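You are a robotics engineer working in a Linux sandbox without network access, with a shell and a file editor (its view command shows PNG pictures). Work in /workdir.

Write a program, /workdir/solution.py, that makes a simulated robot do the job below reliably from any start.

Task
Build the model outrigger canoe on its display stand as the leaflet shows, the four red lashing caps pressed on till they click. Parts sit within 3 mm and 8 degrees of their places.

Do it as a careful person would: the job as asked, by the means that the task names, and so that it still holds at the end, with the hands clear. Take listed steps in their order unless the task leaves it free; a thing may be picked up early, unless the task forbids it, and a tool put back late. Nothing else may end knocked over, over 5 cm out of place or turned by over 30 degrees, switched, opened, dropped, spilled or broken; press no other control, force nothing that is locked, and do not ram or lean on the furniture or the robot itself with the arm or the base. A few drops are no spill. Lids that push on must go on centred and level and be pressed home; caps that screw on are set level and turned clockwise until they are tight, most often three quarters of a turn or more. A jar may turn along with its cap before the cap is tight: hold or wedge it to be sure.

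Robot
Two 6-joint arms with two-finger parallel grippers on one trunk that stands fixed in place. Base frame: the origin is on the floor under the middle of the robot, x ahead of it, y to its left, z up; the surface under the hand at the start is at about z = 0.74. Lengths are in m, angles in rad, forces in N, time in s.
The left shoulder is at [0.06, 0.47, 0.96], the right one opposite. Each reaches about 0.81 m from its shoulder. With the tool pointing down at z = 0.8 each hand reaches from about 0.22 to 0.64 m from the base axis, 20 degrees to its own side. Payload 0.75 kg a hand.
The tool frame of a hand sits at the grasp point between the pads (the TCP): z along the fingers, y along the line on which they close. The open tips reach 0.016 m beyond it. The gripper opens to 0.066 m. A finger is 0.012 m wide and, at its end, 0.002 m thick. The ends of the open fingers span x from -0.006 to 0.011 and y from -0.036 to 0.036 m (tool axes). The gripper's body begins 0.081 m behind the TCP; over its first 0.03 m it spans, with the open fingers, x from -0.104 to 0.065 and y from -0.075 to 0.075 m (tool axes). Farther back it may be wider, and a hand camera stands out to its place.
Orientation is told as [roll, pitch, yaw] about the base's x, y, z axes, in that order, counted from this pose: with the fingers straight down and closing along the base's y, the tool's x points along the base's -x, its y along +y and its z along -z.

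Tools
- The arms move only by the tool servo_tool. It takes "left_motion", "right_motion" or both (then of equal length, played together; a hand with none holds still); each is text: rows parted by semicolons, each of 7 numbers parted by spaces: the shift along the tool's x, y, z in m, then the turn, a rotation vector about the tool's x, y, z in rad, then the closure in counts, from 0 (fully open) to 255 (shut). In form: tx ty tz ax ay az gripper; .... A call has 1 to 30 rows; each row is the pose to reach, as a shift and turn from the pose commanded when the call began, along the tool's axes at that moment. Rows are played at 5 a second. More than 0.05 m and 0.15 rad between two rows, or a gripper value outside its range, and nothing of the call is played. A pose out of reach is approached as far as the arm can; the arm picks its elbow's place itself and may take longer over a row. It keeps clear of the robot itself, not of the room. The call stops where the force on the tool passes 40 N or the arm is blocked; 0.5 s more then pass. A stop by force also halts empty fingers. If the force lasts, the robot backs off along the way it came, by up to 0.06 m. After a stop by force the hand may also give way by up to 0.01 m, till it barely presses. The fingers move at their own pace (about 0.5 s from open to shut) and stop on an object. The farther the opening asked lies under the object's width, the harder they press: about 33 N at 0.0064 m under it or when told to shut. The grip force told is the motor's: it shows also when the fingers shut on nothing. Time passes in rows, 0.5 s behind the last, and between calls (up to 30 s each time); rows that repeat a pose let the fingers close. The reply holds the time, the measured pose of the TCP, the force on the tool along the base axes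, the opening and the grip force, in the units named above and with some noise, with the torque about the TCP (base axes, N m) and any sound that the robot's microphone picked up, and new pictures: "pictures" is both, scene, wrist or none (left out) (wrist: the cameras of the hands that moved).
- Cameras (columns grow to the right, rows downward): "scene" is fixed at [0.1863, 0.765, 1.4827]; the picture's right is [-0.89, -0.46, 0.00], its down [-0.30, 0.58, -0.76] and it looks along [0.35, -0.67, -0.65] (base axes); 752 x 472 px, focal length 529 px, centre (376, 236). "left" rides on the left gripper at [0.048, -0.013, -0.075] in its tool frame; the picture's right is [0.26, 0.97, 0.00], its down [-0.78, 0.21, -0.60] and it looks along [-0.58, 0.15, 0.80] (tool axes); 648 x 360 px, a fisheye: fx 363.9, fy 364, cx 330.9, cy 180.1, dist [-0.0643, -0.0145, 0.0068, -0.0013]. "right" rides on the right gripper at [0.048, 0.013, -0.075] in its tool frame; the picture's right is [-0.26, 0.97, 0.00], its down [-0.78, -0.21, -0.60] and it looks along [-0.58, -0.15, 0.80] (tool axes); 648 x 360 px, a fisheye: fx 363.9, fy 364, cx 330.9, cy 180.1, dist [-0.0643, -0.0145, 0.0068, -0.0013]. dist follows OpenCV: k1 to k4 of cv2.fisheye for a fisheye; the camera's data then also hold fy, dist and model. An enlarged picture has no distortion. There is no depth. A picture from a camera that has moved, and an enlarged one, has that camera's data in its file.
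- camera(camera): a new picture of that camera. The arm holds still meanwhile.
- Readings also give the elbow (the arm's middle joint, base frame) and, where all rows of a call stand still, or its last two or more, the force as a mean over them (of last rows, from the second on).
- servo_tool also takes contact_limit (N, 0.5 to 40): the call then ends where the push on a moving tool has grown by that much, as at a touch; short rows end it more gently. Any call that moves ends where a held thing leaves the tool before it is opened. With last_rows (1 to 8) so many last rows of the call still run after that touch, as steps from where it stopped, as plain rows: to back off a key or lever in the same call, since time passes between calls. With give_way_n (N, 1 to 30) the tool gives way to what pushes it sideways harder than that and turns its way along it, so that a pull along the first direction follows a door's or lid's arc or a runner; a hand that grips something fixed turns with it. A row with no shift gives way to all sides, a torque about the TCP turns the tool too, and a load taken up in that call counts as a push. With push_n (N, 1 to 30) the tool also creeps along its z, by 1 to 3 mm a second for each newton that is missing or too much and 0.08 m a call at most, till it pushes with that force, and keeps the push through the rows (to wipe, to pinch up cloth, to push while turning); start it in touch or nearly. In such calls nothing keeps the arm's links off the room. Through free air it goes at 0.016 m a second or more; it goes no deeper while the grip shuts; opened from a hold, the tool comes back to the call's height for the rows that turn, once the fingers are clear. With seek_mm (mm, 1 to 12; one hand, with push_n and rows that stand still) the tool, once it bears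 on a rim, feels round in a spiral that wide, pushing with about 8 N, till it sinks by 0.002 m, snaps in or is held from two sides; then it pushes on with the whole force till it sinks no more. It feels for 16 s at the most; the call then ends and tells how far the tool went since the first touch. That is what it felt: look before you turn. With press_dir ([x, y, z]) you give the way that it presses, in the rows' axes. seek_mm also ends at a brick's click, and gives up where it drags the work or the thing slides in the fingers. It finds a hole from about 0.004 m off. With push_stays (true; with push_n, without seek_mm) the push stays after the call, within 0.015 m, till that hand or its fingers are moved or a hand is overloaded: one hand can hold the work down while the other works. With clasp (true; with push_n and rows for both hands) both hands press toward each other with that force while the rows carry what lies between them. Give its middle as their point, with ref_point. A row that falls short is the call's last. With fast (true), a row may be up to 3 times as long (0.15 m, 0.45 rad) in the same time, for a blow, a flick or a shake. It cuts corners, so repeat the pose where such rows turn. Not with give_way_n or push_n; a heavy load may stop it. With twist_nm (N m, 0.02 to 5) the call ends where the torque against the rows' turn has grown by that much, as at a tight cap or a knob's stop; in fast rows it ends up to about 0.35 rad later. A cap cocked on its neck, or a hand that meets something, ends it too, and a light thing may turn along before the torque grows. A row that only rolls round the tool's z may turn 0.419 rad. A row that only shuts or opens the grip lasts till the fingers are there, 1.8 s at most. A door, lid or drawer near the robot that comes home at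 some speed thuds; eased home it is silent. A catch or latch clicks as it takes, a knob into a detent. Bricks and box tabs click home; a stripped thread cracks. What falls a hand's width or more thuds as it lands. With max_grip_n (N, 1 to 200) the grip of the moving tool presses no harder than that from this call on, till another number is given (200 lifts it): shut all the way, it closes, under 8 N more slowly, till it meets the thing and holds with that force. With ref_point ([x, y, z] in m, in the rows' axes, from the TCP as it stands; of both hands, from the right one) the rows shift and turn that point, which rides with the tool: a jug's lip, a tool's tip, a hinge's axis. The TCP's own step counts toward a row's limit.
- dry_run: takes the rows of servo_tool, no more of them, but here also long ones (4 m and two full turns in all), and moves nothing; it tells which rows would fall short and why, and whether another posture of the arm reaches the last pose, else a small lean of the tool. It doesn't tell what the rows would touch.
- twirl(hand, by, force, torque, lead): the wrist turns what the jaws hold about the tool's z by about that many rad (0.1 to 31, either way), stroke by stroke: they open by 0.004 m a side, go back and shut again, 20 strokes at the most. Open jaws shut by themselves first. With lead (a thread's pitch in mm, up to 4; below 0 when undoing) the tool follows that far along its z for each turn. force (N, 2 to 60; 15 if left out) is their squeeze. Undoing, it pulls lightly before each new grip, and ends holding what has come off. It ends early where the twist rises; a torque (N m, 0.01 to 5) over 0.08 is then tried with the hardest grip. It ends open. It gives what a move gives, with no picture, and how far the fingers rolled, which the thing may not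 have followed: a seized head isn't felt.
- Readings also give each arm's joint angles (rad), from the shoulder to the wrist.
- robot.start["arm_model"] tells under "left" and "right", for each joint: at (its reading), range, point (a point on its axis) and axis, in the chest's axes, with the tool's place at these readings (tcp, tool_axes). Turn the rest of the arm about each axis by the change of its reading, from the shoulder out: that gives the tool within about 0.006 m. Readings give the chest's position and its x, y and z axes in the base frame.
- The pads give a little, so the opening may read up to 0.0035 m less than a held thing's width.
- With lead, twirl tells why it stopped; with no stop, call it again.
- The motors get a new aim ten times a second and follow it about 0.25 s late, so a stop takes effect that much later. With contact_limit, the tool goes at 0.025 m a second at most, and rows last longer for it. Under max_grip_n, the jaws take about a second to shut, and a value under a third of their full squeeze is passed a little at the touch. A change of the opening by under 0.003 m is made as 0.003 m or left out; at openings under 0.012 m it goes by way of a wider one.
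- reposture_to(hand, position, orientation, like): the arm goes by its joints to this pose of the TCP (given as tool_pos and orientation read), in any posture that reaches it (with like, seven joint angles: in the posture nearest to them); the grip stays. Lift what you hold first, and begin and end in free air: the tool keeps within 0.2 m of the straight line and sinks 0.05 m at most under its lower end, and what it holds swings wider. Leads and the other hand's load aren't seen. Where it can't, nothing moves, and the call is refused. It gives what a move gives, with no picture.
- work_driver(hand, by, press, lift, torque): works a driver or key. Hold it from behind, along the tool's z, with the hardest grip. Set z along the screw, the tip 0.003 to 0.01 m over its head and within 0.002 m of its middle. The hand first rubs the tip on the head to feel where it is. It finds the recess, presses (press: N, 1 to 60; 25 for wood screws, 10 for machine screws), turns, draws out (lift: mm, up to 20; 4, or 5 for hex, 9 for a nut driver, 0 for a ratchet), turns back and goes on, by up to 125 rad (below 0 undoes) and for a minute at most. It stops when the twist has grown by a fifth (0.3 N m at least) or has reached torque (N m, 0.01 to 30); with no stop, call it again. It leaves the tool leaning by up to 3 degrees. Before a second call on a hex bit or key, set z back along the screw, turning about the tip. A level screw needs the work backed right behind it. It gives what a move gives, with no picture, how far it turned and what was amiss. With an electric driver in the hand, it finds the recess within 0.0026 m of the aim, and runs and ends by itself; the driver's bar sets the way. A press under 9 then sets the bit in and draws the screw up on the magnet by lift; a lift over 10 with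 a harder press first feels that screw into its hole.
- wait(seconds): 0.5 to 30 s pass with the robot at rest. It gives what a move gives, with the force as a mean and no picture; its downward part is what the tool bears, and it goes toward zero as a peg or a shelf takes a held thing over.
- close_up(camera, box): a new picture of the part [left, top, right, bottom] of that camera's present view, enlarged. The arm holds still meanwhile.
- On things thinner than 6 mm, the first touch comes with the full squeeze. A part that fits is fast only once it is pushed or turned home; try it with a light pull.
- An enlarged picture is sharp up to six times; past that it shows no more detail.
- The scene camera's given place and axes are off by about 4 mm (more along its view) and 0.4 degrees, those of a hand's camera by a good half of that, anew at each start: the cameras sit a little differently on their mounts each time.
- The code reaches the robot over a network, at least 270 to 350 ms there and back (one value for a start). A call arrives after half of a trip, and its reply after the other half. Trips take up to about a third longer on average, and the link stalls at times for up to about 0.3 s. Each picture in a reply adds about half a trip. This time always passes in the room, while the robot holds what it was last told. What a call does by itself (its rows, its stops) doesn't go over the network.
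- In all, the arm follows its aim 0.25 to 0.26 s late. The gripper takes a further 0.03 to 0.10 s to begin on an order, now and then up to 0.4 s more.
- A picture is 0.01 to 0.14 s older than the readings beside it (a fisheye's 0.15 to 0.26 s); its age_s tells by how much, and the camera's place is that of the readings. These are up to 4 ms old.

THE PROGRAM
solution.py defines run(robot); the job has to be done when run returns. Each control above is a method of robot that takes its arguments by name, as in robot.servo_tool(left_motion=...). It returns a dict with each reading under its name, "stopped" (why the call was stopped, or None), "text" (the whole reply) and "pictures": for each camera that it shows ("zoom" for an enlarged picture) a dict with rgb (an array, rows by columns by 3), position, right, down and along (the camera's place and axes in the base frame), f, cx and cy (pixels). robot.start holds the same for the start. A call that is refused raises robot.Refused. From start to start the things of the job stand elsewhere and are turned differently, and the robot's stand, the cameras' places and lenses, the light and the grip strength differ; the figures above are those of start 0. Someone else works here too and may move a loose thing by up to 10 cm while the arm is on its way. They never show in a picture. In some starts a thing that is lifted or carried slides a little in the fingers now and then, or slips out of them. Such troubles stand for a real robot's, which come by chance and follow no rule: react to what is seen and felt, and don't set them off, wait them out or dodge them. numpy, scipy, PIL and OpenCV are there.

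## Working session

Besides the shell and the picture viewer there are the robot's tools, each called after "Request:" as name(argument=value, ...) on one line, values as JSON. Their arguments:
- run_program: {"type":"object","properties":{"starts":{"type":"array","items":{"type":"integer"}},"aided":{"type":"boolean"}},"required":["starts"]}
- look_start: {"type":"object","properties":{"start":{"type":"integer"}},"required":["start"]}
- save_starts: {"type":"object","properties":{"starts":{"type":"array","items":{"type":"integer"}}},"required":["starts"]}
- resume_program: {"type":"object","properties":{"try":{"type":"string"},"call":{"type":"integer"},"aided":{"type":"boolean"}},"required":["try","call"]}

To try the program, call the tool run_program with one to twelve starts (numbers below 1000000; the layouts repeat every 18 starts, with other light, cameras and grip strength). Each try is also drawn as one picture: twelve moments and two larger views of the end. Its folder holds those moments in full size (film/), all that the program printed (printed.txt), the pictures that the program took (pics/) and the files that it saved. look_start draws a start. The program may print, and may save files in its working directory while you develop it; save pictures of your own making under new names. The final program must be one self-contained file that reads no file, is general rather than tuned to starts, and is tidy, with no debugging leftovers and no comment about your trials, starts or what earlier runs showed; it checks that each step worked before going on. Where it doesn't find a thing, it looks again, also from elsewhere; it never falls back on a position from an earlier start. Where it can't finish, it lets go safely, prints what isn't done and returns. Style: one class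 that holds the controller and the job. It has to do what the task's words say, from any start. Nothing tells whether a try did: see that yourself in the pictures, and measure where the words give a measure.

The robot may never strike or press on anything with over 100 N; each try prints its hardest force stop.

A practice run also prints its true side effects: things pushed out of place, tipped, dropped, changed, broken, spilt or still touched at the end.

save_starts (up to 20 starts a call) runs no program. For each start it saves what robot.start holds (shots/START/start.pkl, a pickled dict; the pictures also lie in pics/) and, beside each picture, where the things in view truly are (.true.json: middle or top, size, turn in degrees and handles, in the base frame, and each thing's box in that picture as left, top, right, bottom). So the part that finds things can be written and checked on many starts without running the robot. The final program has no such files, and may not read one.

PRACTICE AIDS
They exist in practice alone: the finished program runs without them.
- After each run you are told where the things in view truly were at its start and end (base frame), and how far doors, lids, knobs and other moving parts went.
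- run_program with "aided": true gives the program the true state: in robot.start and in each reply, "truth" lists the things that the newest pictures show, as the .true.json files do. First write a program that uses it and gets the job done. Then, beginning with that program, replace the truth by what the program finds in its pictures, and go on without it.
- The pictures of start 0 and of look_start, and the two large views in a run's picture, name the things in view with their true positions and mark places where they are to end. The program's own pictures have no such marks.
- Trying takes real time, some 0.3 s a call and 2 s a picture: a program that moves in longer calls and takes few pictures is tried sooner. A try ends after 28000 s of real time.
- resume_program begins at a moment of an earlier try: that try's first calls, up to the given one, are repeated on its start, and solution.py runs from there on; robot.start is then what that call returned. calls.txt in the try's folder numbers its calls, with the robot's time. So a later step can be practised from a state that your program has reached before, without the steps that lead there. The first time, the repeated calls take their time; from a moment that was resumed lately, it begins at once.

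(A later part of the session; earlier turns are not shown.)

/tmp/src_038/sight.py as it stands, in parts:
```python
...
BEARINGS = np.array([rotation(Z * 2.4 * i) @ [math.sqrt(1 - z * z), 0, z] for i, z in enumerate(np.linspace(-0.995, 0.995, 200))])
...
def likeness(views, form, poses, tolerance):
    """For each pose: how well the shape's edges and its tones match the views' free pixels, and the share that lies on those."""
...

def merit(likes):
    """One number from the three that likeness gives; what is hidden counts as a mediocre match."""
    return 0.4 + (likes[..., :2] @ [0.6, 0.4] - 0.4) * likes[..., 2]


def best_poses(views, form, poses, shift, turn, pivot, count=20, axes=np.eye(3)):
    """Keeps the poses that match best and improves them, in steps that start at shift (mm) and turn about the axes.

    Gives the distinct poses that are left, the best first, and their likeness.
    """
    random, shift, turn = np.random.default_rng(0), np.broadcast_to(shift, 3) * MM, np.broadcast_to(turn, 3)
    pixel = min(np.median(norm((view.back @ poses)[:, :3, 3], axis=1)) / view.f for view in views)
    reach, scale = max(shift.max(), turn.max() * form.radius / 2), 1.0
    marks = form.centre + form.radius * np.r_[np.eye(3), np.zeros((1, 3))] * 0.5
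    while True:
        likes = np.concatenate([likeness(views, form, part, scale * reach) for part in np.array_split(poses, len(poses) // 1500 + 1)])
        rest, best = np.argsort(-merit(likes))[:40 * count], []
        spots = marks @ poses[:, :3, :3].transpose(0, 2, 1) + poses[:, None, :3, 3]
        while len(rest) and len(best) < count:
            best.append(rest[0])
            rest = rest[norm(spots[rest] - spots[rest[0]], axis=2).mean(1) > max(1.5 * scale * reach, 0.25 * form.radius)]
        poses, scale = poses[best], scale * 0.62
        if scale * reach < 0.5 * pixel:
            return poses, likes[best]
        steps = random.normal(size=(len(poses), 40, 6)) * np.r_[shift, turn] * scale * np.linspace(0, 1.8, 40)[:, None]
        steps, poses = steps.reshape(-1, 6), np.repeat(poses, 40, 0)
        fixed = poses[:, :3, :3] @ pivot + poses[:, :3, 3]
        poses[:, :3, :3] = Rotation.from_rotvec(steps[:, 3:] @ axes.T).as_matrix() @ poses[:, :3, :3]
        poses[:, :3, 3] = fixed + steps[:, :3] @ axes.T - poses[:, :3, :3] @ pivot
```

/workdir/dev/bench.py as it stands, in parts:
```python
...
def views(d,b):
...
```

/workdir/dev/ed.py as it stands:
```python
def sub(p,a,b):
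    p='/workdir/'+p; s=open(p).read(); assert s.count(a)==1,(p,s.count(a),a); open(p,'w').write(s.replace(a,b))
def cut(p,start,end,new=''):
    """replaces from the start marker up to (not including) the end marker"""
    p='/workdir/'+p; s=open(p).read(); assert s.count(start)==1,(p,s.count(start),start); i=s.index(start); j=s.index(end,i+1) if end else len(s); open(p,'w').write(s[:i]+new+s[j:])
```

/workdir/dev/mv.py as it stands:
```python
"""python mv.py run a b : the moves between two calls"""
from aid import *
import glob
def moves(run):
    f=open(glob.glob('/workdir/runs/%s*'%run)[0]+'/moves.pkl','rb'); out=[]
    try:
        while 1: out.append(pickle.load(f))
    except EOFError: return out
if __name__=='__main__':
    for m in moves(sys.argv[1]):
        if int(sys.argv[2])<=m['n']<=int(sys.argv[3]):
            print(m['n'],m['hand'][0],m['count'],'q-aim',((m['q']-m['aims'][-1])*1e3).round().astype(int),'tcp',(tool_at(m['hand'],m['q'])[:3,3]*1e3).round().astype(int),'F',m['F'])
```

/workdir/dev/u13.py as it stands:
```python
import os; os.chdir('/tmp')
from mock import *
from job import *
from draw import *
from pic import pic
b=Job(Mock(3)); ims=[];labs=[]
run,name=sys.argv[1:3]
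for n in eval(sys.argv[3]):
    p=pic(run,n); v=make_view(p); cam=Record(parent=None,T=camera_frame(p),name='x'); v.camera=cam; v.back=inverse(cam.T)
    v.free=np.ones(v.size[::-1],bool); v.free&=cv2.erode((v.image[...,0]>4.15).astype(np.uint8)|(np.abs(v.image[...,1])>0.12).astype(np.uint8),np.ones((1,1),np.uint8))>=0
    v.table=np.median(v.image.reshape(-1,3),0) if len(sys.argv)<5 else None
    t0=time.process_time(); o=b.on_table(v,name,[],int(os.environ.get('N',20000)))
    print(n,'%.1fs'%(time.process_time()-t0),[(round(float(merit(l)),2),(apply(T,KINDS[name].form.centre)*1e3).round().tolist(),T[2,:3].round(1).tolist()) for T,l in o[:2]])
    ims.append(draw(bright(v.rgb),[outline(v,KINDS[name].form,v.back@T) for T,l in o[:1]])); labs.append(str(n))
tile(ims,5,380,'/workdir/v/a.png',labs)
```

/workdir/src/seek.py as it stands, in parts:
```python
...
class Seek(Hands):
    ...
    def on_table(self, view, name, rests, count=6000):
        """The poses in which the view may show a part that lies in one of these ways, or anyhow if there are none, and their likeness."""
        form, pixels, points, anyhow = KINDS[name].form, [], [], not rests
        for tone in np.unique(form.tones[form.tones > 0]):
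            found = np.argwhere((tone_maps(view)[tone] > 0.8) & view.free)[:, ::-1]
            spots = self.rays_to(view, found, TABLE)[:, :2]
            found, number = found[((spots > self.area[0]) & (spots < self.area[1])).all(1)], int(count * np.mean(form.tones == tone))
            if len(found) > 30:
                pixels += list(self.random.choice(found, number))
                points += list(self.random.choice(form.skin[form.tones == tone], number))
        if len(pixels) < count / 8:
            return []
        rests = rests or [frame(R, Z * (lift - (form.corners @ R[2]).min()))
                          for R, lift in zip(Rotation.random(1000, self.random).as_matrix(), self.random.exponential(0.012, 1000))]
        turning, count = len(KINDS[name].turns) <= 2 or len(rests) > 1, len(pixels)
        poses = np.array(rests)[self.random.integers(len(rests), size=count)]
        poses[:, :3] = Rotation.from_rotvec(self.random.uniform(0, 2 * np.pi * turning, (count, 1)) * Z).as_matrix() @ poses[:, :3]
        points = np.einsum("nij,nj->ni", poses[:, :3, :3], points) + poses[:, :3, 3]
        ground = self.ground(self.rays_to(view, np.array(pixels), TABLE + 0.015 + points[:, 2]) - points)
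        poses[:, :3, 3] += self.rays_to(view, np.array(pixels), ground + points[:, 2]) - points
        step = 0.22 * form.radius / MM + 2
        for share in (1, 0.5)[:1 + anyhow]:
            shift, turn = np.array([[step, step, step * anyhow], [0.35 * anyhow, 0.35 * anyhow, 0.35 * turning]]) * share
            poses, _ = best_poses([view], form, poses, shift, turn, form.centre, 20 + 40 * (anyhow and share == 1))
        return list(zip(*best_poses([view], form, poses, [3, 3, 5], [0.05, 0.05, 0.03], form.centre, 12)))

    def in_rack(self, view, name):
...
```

View /workdir/v/a.png

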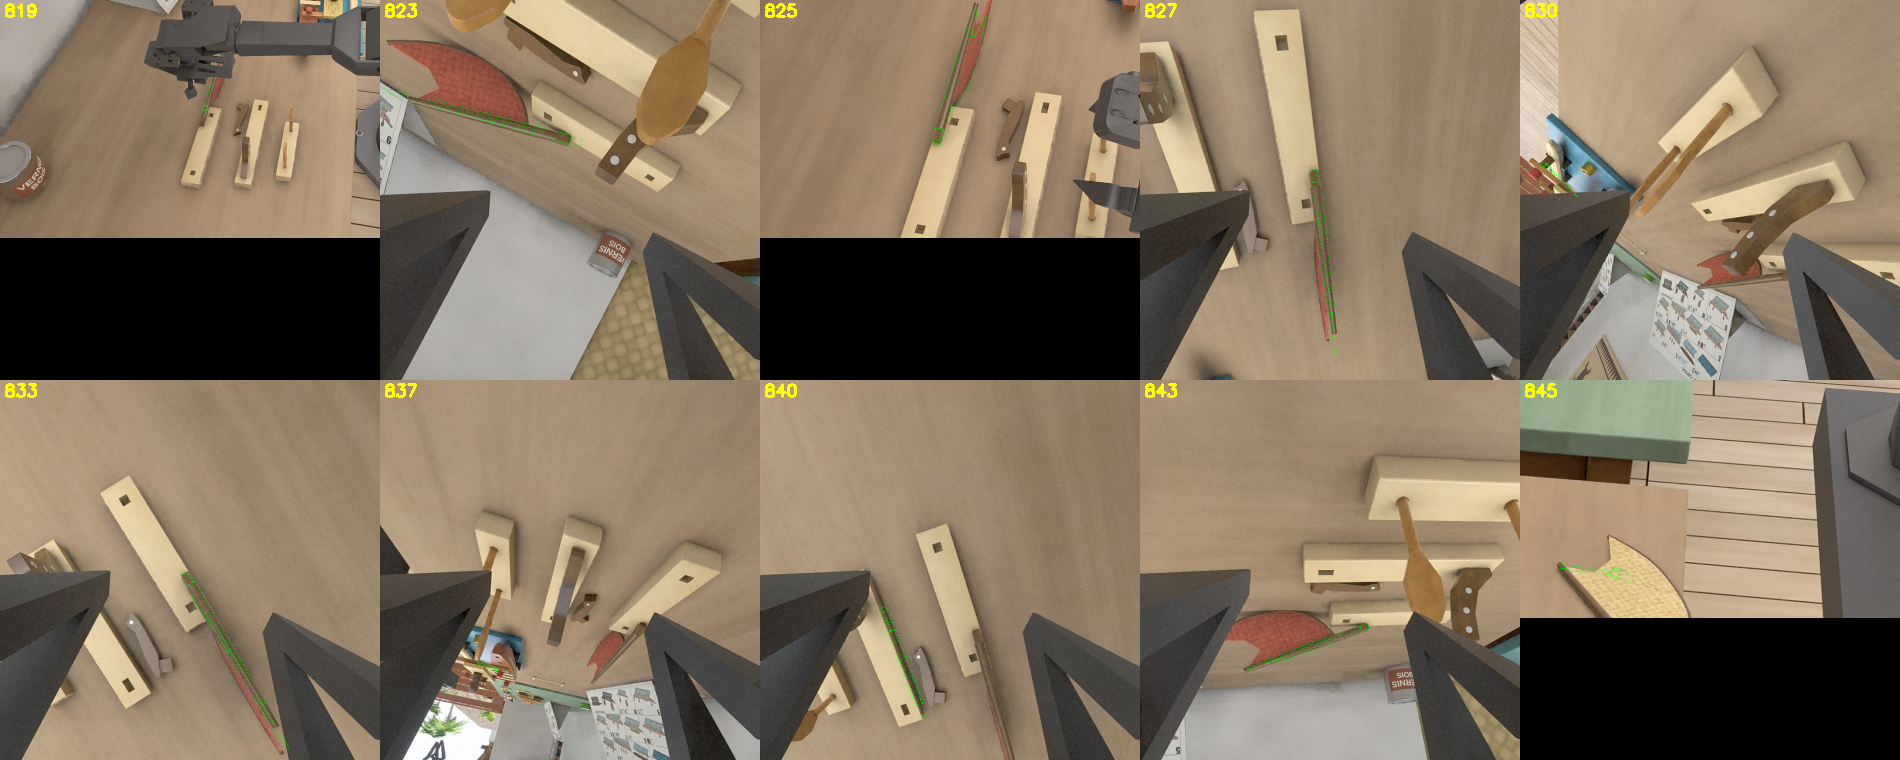

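```bash
cd /workdir; export OMP_NUM_THREADS=1 OPENBLAS_NUM_THREADS=1; export PYTHONPATH=$PYTHONPATH:/workdir/dev; python - <<'E'
from ed import *
sub('src/seek.py','''        for share in (1, 0.5)[:1 + anyhow]:
            shift, turn = np.array([[step, step, step * anyhow], [0.35 * anyhow, 0.35 * anyhow, 0.35 * turning]]) * share
            poses, _ = best_poses([view], form, poses, shift, turn, form.centre, 20 + 40 * (anyhow and share == 1))
''','''        if anyhow:
            for share, count in ((0.8, 60), (0.4, 20)):
                poses = poses[np.argsort(-broadside(view, form, poses))[:len(poses) * 2 // 3]]
                poses, _ = best_poses([view], form, poses, step * share, 0.3 * share, form.centre, count)
            poses = poses[broadside(view, form, poses) > 0.45]
        else:
            poses, _ = best_poses([view], form, poses, [step, step, 0], [0, 0, 0.35 * turning], form.centre)
''')
sub('src/seek.py','''form.centre, 12)))
''','''form.centre, 12))) if len(poses) else []
''')
sub('src/sight.py','''def merit(likes):''','''def broadside(view, form, poses):
    """For each pose, how much of a shape the view shows, as a share of the most that any view does."""
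    R, p = np.split((view.back @ poses)[:, :3], [3], 2)
    areas = np.abs(BEARINGS @ form.normals.T).sum(1)
    return areas[(((R * -p).sum(1) - form.centre) @ BEARINGS.T).argmax(1)] / areas.max()


def merit(likes):''')
E
cd dev; python u13.py 039_start21 small_sail "[819,823,825,827,830,833,837,840,843,845]"
```

```text
819 1.4s [(0.59, [618.0, 387.0, 773.0], [-0.9, -0.3, -0.1]), (0.58, [610.0, 366.0, 794.0], [0.9, 0.3, -0.3])]
823 0.9s [(0.76, [618.0, 310.0, 758.0], [-0.9, 0.1, 0.4]), (0.63, [583.0, 327.0, 777.0], [-1.0, 0.0, 0.2])]
825 0.9s [(0.69, [611.0, 325.0, 763.0], [-0.9, 0.0, 0.5]), (0.65, [603.0, 359.0, 786.0], [-1.0, -0.0, 0.1])]
827 0.9s [(0.7, [612.0, 350.0, 774.0], [-0.8, 0.0, 0.5]), (0.62, [614.0, 337.0, 750.0], [-1.0, -0.1, 0.0])]
830 0.9s [(0.66, [563.0, 378.0, 803.0], [0.6, 0.7, -0.2]), (0.65, [587.0, 347.0, 783.0], [0.7, 0.7, -0.3])]
833 0.9s [(0.75, [625.0, 345.0, 764.0], [-1.0, 0.1, 0.1]), (0.63, [617.0, 360.0, 832.0], [1.0, 0.2, 0.1])]
837 0.8s [(0.55, [454.0, -302.0, 787.0], [0.4, -0.9, -0.2]), (0.51, [348.0, -18.0, 802.0], [-0.9, -0.4, -0.1])]
840 0.9s [(0.64, [615.0, 363.0, 773.0], [-1.0, -0.0, -0.1]), (0.55, [645.0, 356.0, 762.0], [-0.4, 0.9, -0.1])]
843 0.9s [(0.73, [697.0, 348.0, 772.0], [-0.3, 0.9, 0.3]), (0.64, [721.0, 332.0, 764.0], [-0.5, 0.9, 0.1])]
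845 0.8s [(0.42, [340.0, -380.0, 785.0], [0.2, 1.0, 0.1]), (0.42, [340.0, -409.0, 777.0], [-0.0, 0.9, 0.4])]
```

View /workdir/v/a.png

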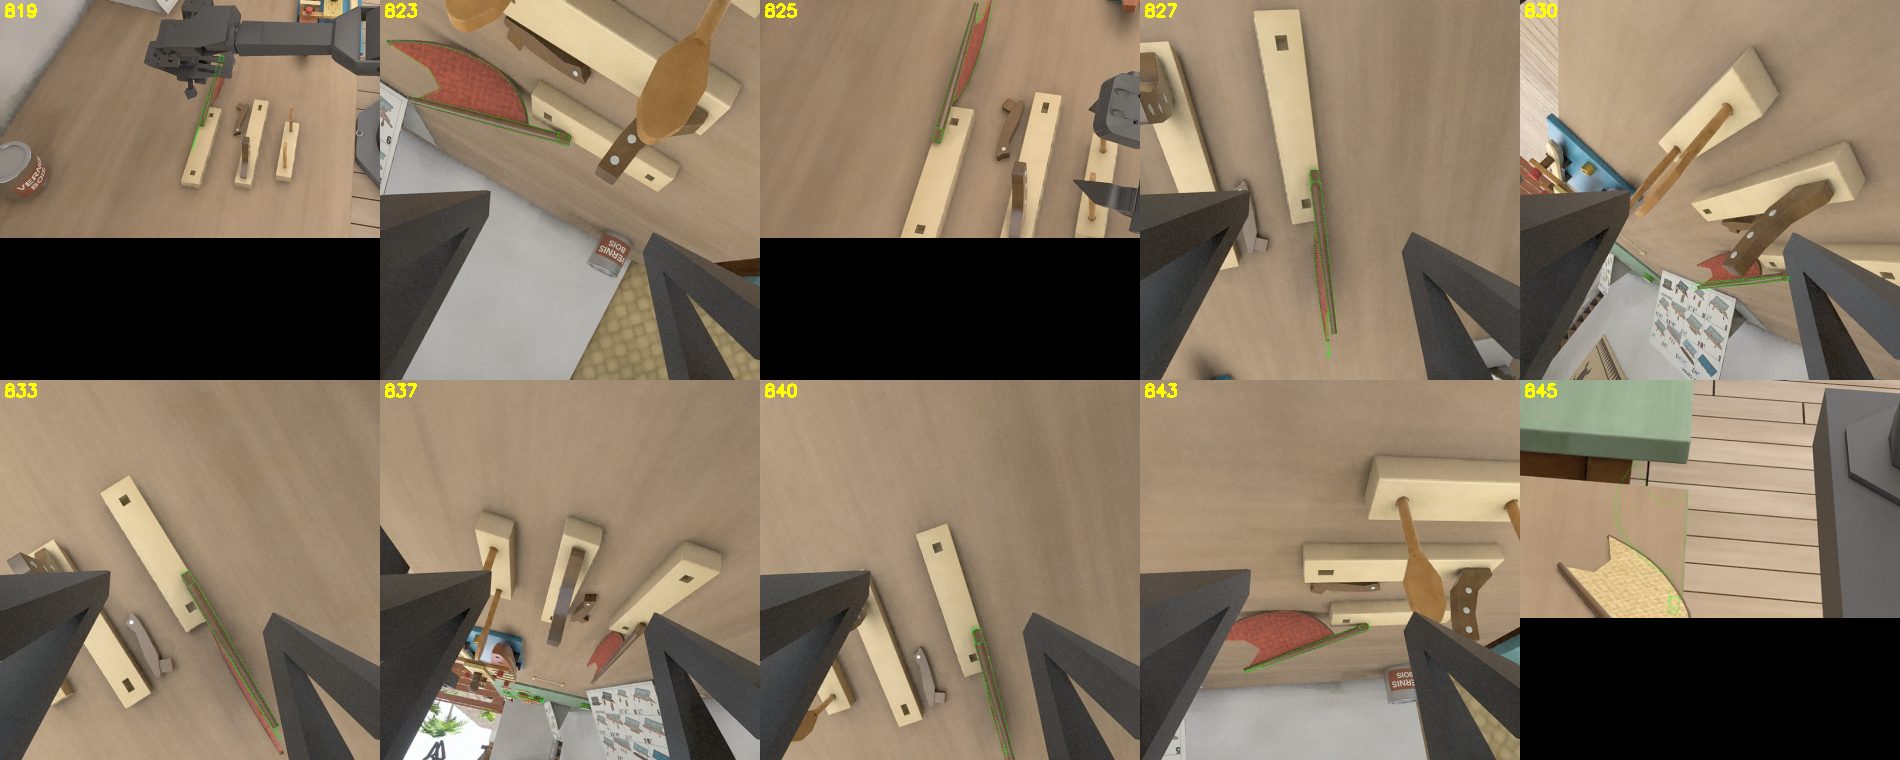

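```bash
cd /workdir; for d in runs/03[789]_*; do grep -B2 -H "!!.*left the tool" $d/log.txt | grep -v "^--" | cut -c1-130 | sed 's/runs.//;s/.log.txt//' ; done | head -70
```

```text
037_start20-[250 563s]   sighted float [0.807 0.821 0.788]
037_start20-[252 567s] grip float left 19.6 20.6
037_start20:   !! 253 servo_tool {'stopped in row 5 (left hand)': 'the held thing left the tool; the commanded pose i
037_start28-[127 213s]   sighted hull [0.795 0.802 0.764]
037_start28-[129 217s] grip hull left 46.7 45.5
037_start28:   !! 130 servo_tool {'stopped in row 6 (left hand)': 'the held thing left the tool; the commanded pose i
038_start39-[84 144s]   sighted float [0.804 0.843 0.761]
038_start39-[89 150s] grip float left 19.4 20.6
038_start39:   !! 90 servo_tool {'stopped in row 5 (left hand)': 'the held thing left the tool; the commanded pose is
039_start21-[810 1451s]   sighted small_sail [0.746 0.858 0.766]
039_start21-[815 1457s] grip small_sail left 8.6 8.9
039_start21:   !! 816 servo_tool {'stopped in row 5 (left hand)': 'the held thing left the tool; the commanded pose i
039_start27-[1033 1868s]   sighted platform [0.856 0.77  0.765]
039_start27-[1035 1872s] grip platform right 45.0 46.0
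039_start27:   !! 1038 servo_tool {'stopped in row 6 (right hand)': 'the held thing left the tool; the commanded pose
```

```bash
cd /workdir; export OMP_NUM_THREADS=1 OPENBLAS_NUM_THREADS=1; export PYTHONPATH=$PYTHONPATH:/workdir/dev; python - <<'E'
from ed import *
cut('src/sight.py','def broadside(','def merit(','''def broadside(view, form, poses):
    """For each pose, how much of a shape the view shows, as a share of the most that any view does."""
    R, p = np.split((view.back @ poses)[:, :3], [3], 2)
    a, b, c = np.moveaxis(form.corners[ConvexHull(form.corners).simplices], 1, 0)
    areas = np.abs(BEARINGS @ np.cross(b - a, c - a).T).sum(1)
    return areas[(((R * -p).sum(1) - form.centre) @ BEARINGS.T).argmax(1)] / areas.max()


''')
sub('src/seek.py','''                poses = poses[np.argsort(-broadside(view, form, poses))[:len(poses) * 2 // 3]]
                poses, _ = best_poses([view], form, poses, step * share, 0.3 * share, form.centre, count)
            poses = poses[broadside(view, form, poses) > 0.45]
''','''                poses, _ = best_poses([view], form, poses, step * share, 0.3 * share, form.centre, count, broad=0.4)
''')
sub('src/seek.py','''form.centre, 12))) if len(poses) else []
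''','''form.centre, 12)))
''')
sub('src/sight.py','pivot, count=20, axes=np.eye(3)):','pivot, count=20, axes=np.eye(3), broad=0):')
sub('src/sight.py','''    Gives the distinct poses that are left, the best first, and their likeness.
''','''    Gives the distinct poses that are left, the best first, and their likeness. Those that are less broadside than broad come last.
''')
sub('src/sight.py','''        rest, best = np.argsort(-merit(likes))[:40 * count], []
''','''        rest, best = np.argsort((broad and broadside(views[0], form, poses) < broad) - merit(likes))[:40 * count], []
''')
E
cd dev; python u13.py 039_start21 small_sail "[819,823,825,827,830,833,837,840,843,845]"
```

```text
819 1.4s [(0.52, [608.0, 341.0, 770.0], [-1.0, -0.0, 0.2]), (0.52, [622.0, 421.0, 859.0], [0.3, 0.2, 0.9])]
823 1.0s [(0.61, [621.0, 309.0, 758.0], [-0.9, 0.2, 0.4]), (0.61, [577.0, 334.0, 781.0], [-1.0, 0.1, 0.1])]
825 1.0s [(0.71, [612.0, 327.0, 759.0], [-0.9, -0.0, 0.4]), (0.65, [600.0, 345.0, 799.0], [-0.9, 0.0, 0.4])]
827 1.0s [(0.56, [607.0, 362.0, 781.0], [-0.9, -0.1, 0.3]), (0.55, [613.0, 387.0, 802.0], [0.9, 0.2, -0.3])]
830 1.0s [(0.55, [648.0, 292.0, 772.0], [0.1, 1.0, 0.1]), (0.52, [583.0, 334.0, 760.0], [-1.0, -0.0, 0.2])]
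833 1.0s [(0.55, [652.0, 353.0, 761.0], [-0.4, 0.8, -0.4]), (0.54, [649.0, 345.0, 819.0], [0.1, 0.7, -0.7])]
837 1.0s [(0.55, [452.0, -295.0, 788.0], [0.4, -0.9, -0.2]), (0.54, [253.0, -281.0, 802.0], [0.6, -0.6, -0.6])]
840 1.0s [(0.55, [622.0, 346.0, 722.0], [0.9, 0.1, -0.4]), (0.54, [642.0, 350.0, 763.0], [-0.5, 0.8, 0.2])]
843 1.0s [(0.71, [603.0, 333.0, 779.0], [-0.9, 0.2, 0.4]), (0.6, [633.0, 350.0, 764.0], [-0.8, 0.3, 0.4])]
845 0.8s [(0.45, [326.0, -293.0, 820.0], [-0.7, 0.6, 0.2]), (0.44, [327.0, -329.0, 802.0], [-0.7, 0.7, 0.2])]
```

```bash
cd /workdir; export OMP_NUM_THREADS=1 OPENBLAS_NUM_THREADS=1; awk -F'[][ ]+' '($2>=118 && $2<=200) || ($2=="!!" && $3>=118 && $3<=200)' runs/039_start38/log.txt | cut -c1-200; cd dev; python mv.py 039_start38 126 180
```

```text
[120 224s]   sighted hull [0.778]
[122 226s]   sighted hull [0.78  0.793 0.771]
[124 230s] grip hull left 46.8 45.5
[126 237s] drag 4.57 -> 0.28
[128 243s]   sighted stand [0.674]
[130 246s]   sighted stand [0.639 0.788 0.816]
[135 254s] grip stand right 37.2 37.0
   !! 136 servo_tool {'stopped in row 5 (right hand)': 'the force on the tool passed its limit at 40 N (the readings are from after the stop); the commanded pose is now the measured one', 'stopped': '
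[136 256s] SETBACK the right hand was stopped: stopped in row 5 (right hand): the force on the tool passed its limit at 40 N (the readings are from after the stop); the commanded pose is now the measu
[139 262s] examine [573.  47. 748.] ['stand']
[140 262s]   try stand [0.62  0.95  0.766]
[141 262s] confirm scene stand [np.float64(0.7)] [575.  48. 757.]
[144 273s] recheck stand True True
[144 273s] drag 4.61 -> 0.30
[147 283s]   sighted stand [0.676]
[149 286s]   sighted stand [0.639 0.788 0.819]
[150 289s] ASTRAY right [0.006 0.001 0.019]
[152 292s] ASTRAY right [0.007 0.001 0.019]
[154 295s] ASTRAY right [0.007 0.002 0.019]
[156 298s] ASTRAY right [0.007 0.002 0.019]
[158 300s] grip stand right 19.2 37.0
[160 305s] SETBACK the fingers did not close on the stand
[160 305s] examine [573.  47. 748.] ['stand']
[161 305s]   try stand [0.607 0.984 0.734]
[162 305s] confirm scene stand [np.float64(0.69)] [580.  49. 757.]
[165 317s] recheck stand True True
[165 317s] drag 4.67 -> 0.31
[168 328s]   sighted stand [0.664]
[170 332s]   sighted stand [0.644 0.794 0.819]
[175 342s] grip stand right 37.2 37.0
   !! 176 servo_tool {'stopped in row 5 (right hand)': 'the force on the tool passed its limit at 40 N (the readings are from after the stop); the commanded pose is now the measured one', 'stopped': '
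[176 344s] SETBACK the right hand was stopped: stopped in row 5 (right hand): the force on the tool passed its limit at 40 N (the readings are from after the stop); the commanded pose is now the measu
[179 350s] examine [583.  50. 748.] ['stand']
[180 350s]   try stand [0.637 0.953 0.781]
[181 350s] confirm scene stand [np.float64(0.7)] [579.  47. 758.]
[184 360s] recheck stand True True
[184 360s] drag 4.67 -> 0.30
[187 371s]   sighted stand [0.674]
[189 374s]   sighted stand [0.624 0.791 0.831]
[194 384s] grip stand right 37.2 37.0
[200 402s] drag 0.73 -> 0.22
126 l 22 q-aim [ 0 23 -2 -2 -2  2] tcp [ 232  419 1070] F [10.2, -4.6, 3.3]
127 r 21 q-aim [  1   3  22 -11  -1   1] tcp [508 -41 807] F [-19.6, -13.9, 3.8]
129 r 6 q-aim [-3  7 15 -3  6  0] tcp [510 -26 787] F [-19.0, -14.3, 5.0]
131 r 8 q-aim [-1  4  9  2  2 -6] tcp [510 -15 771] F [-22.6, -15.9, 7.5]
132 r 2 q-aim [-3 53  8 -4  0  1] tcp [515 -12 779] F [3.7, 1.4, -6.3]
133 r 2 q-aim [ 2  3  3 -8 -6  4] tcp [511 -15 772] F [2.7, 3.3, 4.1]
134 r 2 q-aim [ 2 56 12 -6  1 -3] tcp [511 -14 772] F [-2.9, -1.1, -6.3]
135 r 2 q-aim [ 2 55 11 -7 -3  0] tcp [512 -14 774] F [25.0, 18.3, -3.5]
136 r 47 q-aim [-267  453 -862 -431  466  332] tcp [512 -14 774] F [-12.4, -7.8, -0.6]
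138 r 2 q-aim [ 1 30  6 -3  0  3] tcp [512 -14 774] F [2.4, 1.8, -2.8]
139 r 9 q-aim [  4  57 -16 -15   8  15] tcp [512 -40 814] F [21.8, 16.1, -7.9]
143 r 19 q-aim [ 4 44 -1 -9 -6  5] tcp [ 523 -263  859] F [18.5, 2.7, -7.9]
146 r 20 q-aim [-2 -5 15 -5 -2  0] tcp [511 -41 809] F [5.5, 3.3, 4.3]
148 r 6 q-aim [-3  7 17 -1  0 -1] tcp [511 -27 787] F [-21.9, -15.2, 4.8]
150 r 8 q-aim [ -7 -22  -5  10   7   7] tcp [519 -13 793] F [-11.0, -11.8, 19.0]
152 r 3 q-aim [-10 -22  -7  12   9  12] tcp [519 -12 793] F [-12.0, -13.0, 18.3]
154 r 3 q-aim [-11 -21  -7  18   6   6] tcp [520 -12 793] F [-0.1, -3.3, 16.9]
156 r 3 q-aim [-10 -22  -4  18   1   7] tcp [520 -12 793] F [10.8, 5.0, 15.6]
158 r 2 q-aim [ 4 31  6 -1  0  0] tcp [518 -10 792] F [4.4, 4.1, -0.2]
159 r 2 q-aim [ 3 32  1 -8  3  8] tcp [519 -11 793] F [-10.0, -7.0, 0.8]
160 r 9 q-aim [ 5 51 -1 -6 -5 10] tcp [518 -38 832] F [21.4, 15.9, -6.3]
164 r 21 q-aim [ 3 44  3 -2  1 -6] tcp [ 538 -188  835] F [16.9, 5.5, -8.1]
167 r 22 q-aim [-1  2  7 -5 -1 -6] tcp [517 -40 808] F [6.2, 4.1, 5.1]
169 r 10 q-aim [-4  6  9  0  0 -8] tcp [518 -28 786] F [-3.9, -3.6, 3.9]
171 r 8 q-aim [ 0 -1 19 -4 -2 -3] tcp [516 -16 771] F [-22.0, -16.1, 7.3]
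172 r 4 q-aim [-1  5  8  1  5 -6] tcp [516 -15 771] F [-22.3, -16.6, 9.0]
173 r 2 q-aim [ -2  49  21  -1 -10 -10] tcp [521 -12 778] F [19.5, 13.1, -8.3]
174 r 4 q-aim [ 0  5  9  0 -4 -7] tcp [517 -14 771] F [-6.8, -5.0, 7.6]
175 r 2 q-aim [ 0  7  4 -3  0 -4] tcp [517 -14 771] F [-16.7, -12.7, 7.1]
176 r 51 q-aim [-246  502 -982 -538  504  460] tcp [516 -16 771] F [-22.2, -14.6, 0.5]
178 r 2 q-aim [ 0 31  7 -1 -1  0] tcp [516 -16 771] F [3.3, 1.8, -2.1]
179 r 12 q-aim [ 1 19 -4 -1  0 -4] tcp [516 -43 804] F [9.6, 6.7, 0.2]
```

```bash
cd /workdir; export OMP_NUM_THREADS=1 OPENBLAS_NUM_THREADS=1; sel(){ awk -v a=$2 -v b=$3 -F'[][ ]+' '($2>=a && $2<=b) || ($2=="!!" && $3>=a && $3<=b)' runs/$1/log.txt | cut -c1-150; }; sel 039_start27 135 215; echo ...;  sel 039_start27 880 960
```

```text
[136 237s]   sighted seat [0.766]
[141 245s]   sighted seat [0.742]
[141 245s] park cap
[141 245s] plan 0.00 right [ 0.  0. 10.] [ 0.  0. -1.] None
[143 250s]   sighted cap [0.831]
[145 252s]   sighted cap [0.823 0.675 0.818]
[147 256s] grip cap right 13.8 15.6
[150 264s]   sighted cap [0.817]
[155 272s]   sighted cap [0.848]
[155 272s] park boom
[155 272s] plan inf left [0. 0. 6.] [ 0. -0.  1.] None
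[155 272s] SETBACK no way to take the boom to its place
[155 272s] park boom
[155 272s] plan inf left [0. 0. 6.] [ 0. -0.  1.] None
[155 272s] SETBACK no way to take the boom to its place
[155 272s] park boom
[155 272s] plan 0.00 right [ 0. 52.  6.] [ 0.  0. -1.] None
[157 282s]   sighted boom [0.811]
[159 285s]   sighted boom [0.797 0.75  0.818]
[162 289s] grip boom right 14.1 14.2
[165 294s]   sighted boom [0.792]
[170 302s]   sighted boom [0.793]
[170 302s] park seat
[170 302s] plan 0.04 right [ 0.  20.5 14. ] [ 0.    -0.208 -0.978] None
[172 308s]   sighted seat [0.788]
[174 310s]   sighted seat [0.778 0.766 0.843]
[178 316s] grip seat right 12.9 14.0
[181 320s]   sighted seat [0.696]
[186 327s]   sighted seat [0.795]
[186 327s] plan 3.52 right [23.  0. 25.] [-0.588  0.    -0.809] None
[188 338s]   sighted hull [0.788]
[190 340s]   sighted hull [0.789 0.743 0.802]
[194 346s] grip hull right 45.9 45.5
[197 357s] drag 5.52 -> 0.43
[199 359s]   sighted stand [0.663]
[201 361s]   sighted stand [0.703 0.783 0.766]
[205 367s] grip stand left 37.2 37.0
[211 381s] drag 0.97 -> 0.03
[213 387s]   sighted stand [0.693]
[215 390s]   sighted stand [0.699 0.787 0.77 ]
...
[880 1615s]   press right 4.8 [ 0.1 -0.6  0.2] [10.7, 9.7, 11.8]
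[881 1616s]   press left 6 [ 1.3 -0.7  1.3] [3.0, -3.0, 13.2]
   !! 882 servo_tool {'heard': 'snap'}
[882 1617s]   press left 9 [ 1.4 -0.3  0.4] [11.3, -10.9, 16.8]
[883 1619s]   press left 7 [ 1.3 -0.4  0.5] [13.3, -12.0, 15.5]
[884 1620s]   press left 4.8 [ 1.1 -0.3  0.7] [0.9, -0.2, 9.5]
[885 1622s]   press right 6 [ 0.4 -1.6 -0.4] [-5.6, -4.8, 9.2]
[886 1623s]   press right 9 [-0. -2.  0.] [-13.4, -9.7, 10.8]
[887 1625s]   press right 12 [ 0.3 -2.  -0.2] [15.9, 14.5, 20.7]
[888 1626s]   press left 7.5 [ 1.3 -0.3  0.4] [1.7, -1.7, 13.2]
[889 1628s]   press right 15 [ 0.1 -2.2 -0.1] [10.9, 9.9, 19.7]
[890 1629s]   press right 18 [-0.2 -2.5 -0.1] [0.9, 2.7, 19.7]
[891 1630s]   press right 21 [-0.3 -2.6 -0.1] [15.9, 16.3, 26.3]
[893 1633s]   press left 10.2 [ 0.9 -0.7  0.4] [6.1, -5.4, 15.1]
   !! 895 servo_tool {'stopped in row 3 (right hand)': 'the force on the tool passed its limit at 40 N (the readings are from after the stop); the com
[895 1636s]   press right 24 [-1.6 -4.6  0.5] [-11.8, -9.6, 1.1]
[897 1638s]   press left 11.4 [ 0.7 -0.5  0.1] [16.1, -14.0, 19.0]
[899 1641s]   press right 28 [-2.1 -7.5 -1.2] [14.8, 14.5, 31.9]
[907 1652s] SETBACK the right hand slid off its cap
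[919 1678s]   trimmed 0 [ 0.1 -0.2  0.  -0.1 -0.2 -0. ] 3.2
[921 1681s]   trimmed 2 [-0.7 -0.1  0.   0.2 -0.  -0. ] 7.9
[924 1684s]   press left 4.8 [ 0.  -0.5  0.5] [5.1, -3.8, 11.2]
   !! 925 servo_tool {'heard': 'snap'}
[925 1686s]   press right 6 [1.5 0.  2.1] [9.9, 9.0, 8.8]
[926 1687s]   press right 7 [ 0.8 -0.3  1.5] [-12.0, -12.3, 7.6]
[932 1696s] ----- 10 cap
[932 1696s] plan 0.21 right [ 0.  0. 10.] [ 0.  0. -1.] None
[935 1707s]   sighted cap [0.845]
[937 1710s]   sighted cap [0.813 0.749 0.82 ]
[940 1714s] grip cap right 13.8 15.6
[947 1733s]   insp [0.82 0.68] [0.41 0.72] rel [ 0.2 -0.3 23.9  2.1 -0.6  0.1]
[949 1733s]   REGAIN cap [0.79 0.66] [0.8  0.67] [-0.2  0.1  1.  -0.8 -7.2  1.2]
[951 1733s]   insp [0.82 0.69] [0.63 0.73] rel [ 0.7 -1.  24.6  2.9 -0.6  0.4]
[955 1740s]   insp [0.81 0.73] [0.68 0.76] rel [-0.7  0.8 14.7  0.4  0.1  0.2]
[957 1744s]   trimmed 2 [ 0.4  0.1  0.   0.3  0.  -0.1] 6.4
[958 1745s]   down 5.2 [ 0.6 -0.6  6.3 -0.1 -0.5  0.2] 6.3
[959 1747s]   down 1.2 [-0.3  0.3  1.8 -0.2 -0.   0.2] 1.8
[960 1748s]   down -2.5 [-0.8  1.4  0.  -0.1  0.2  0.1] 0.0
```

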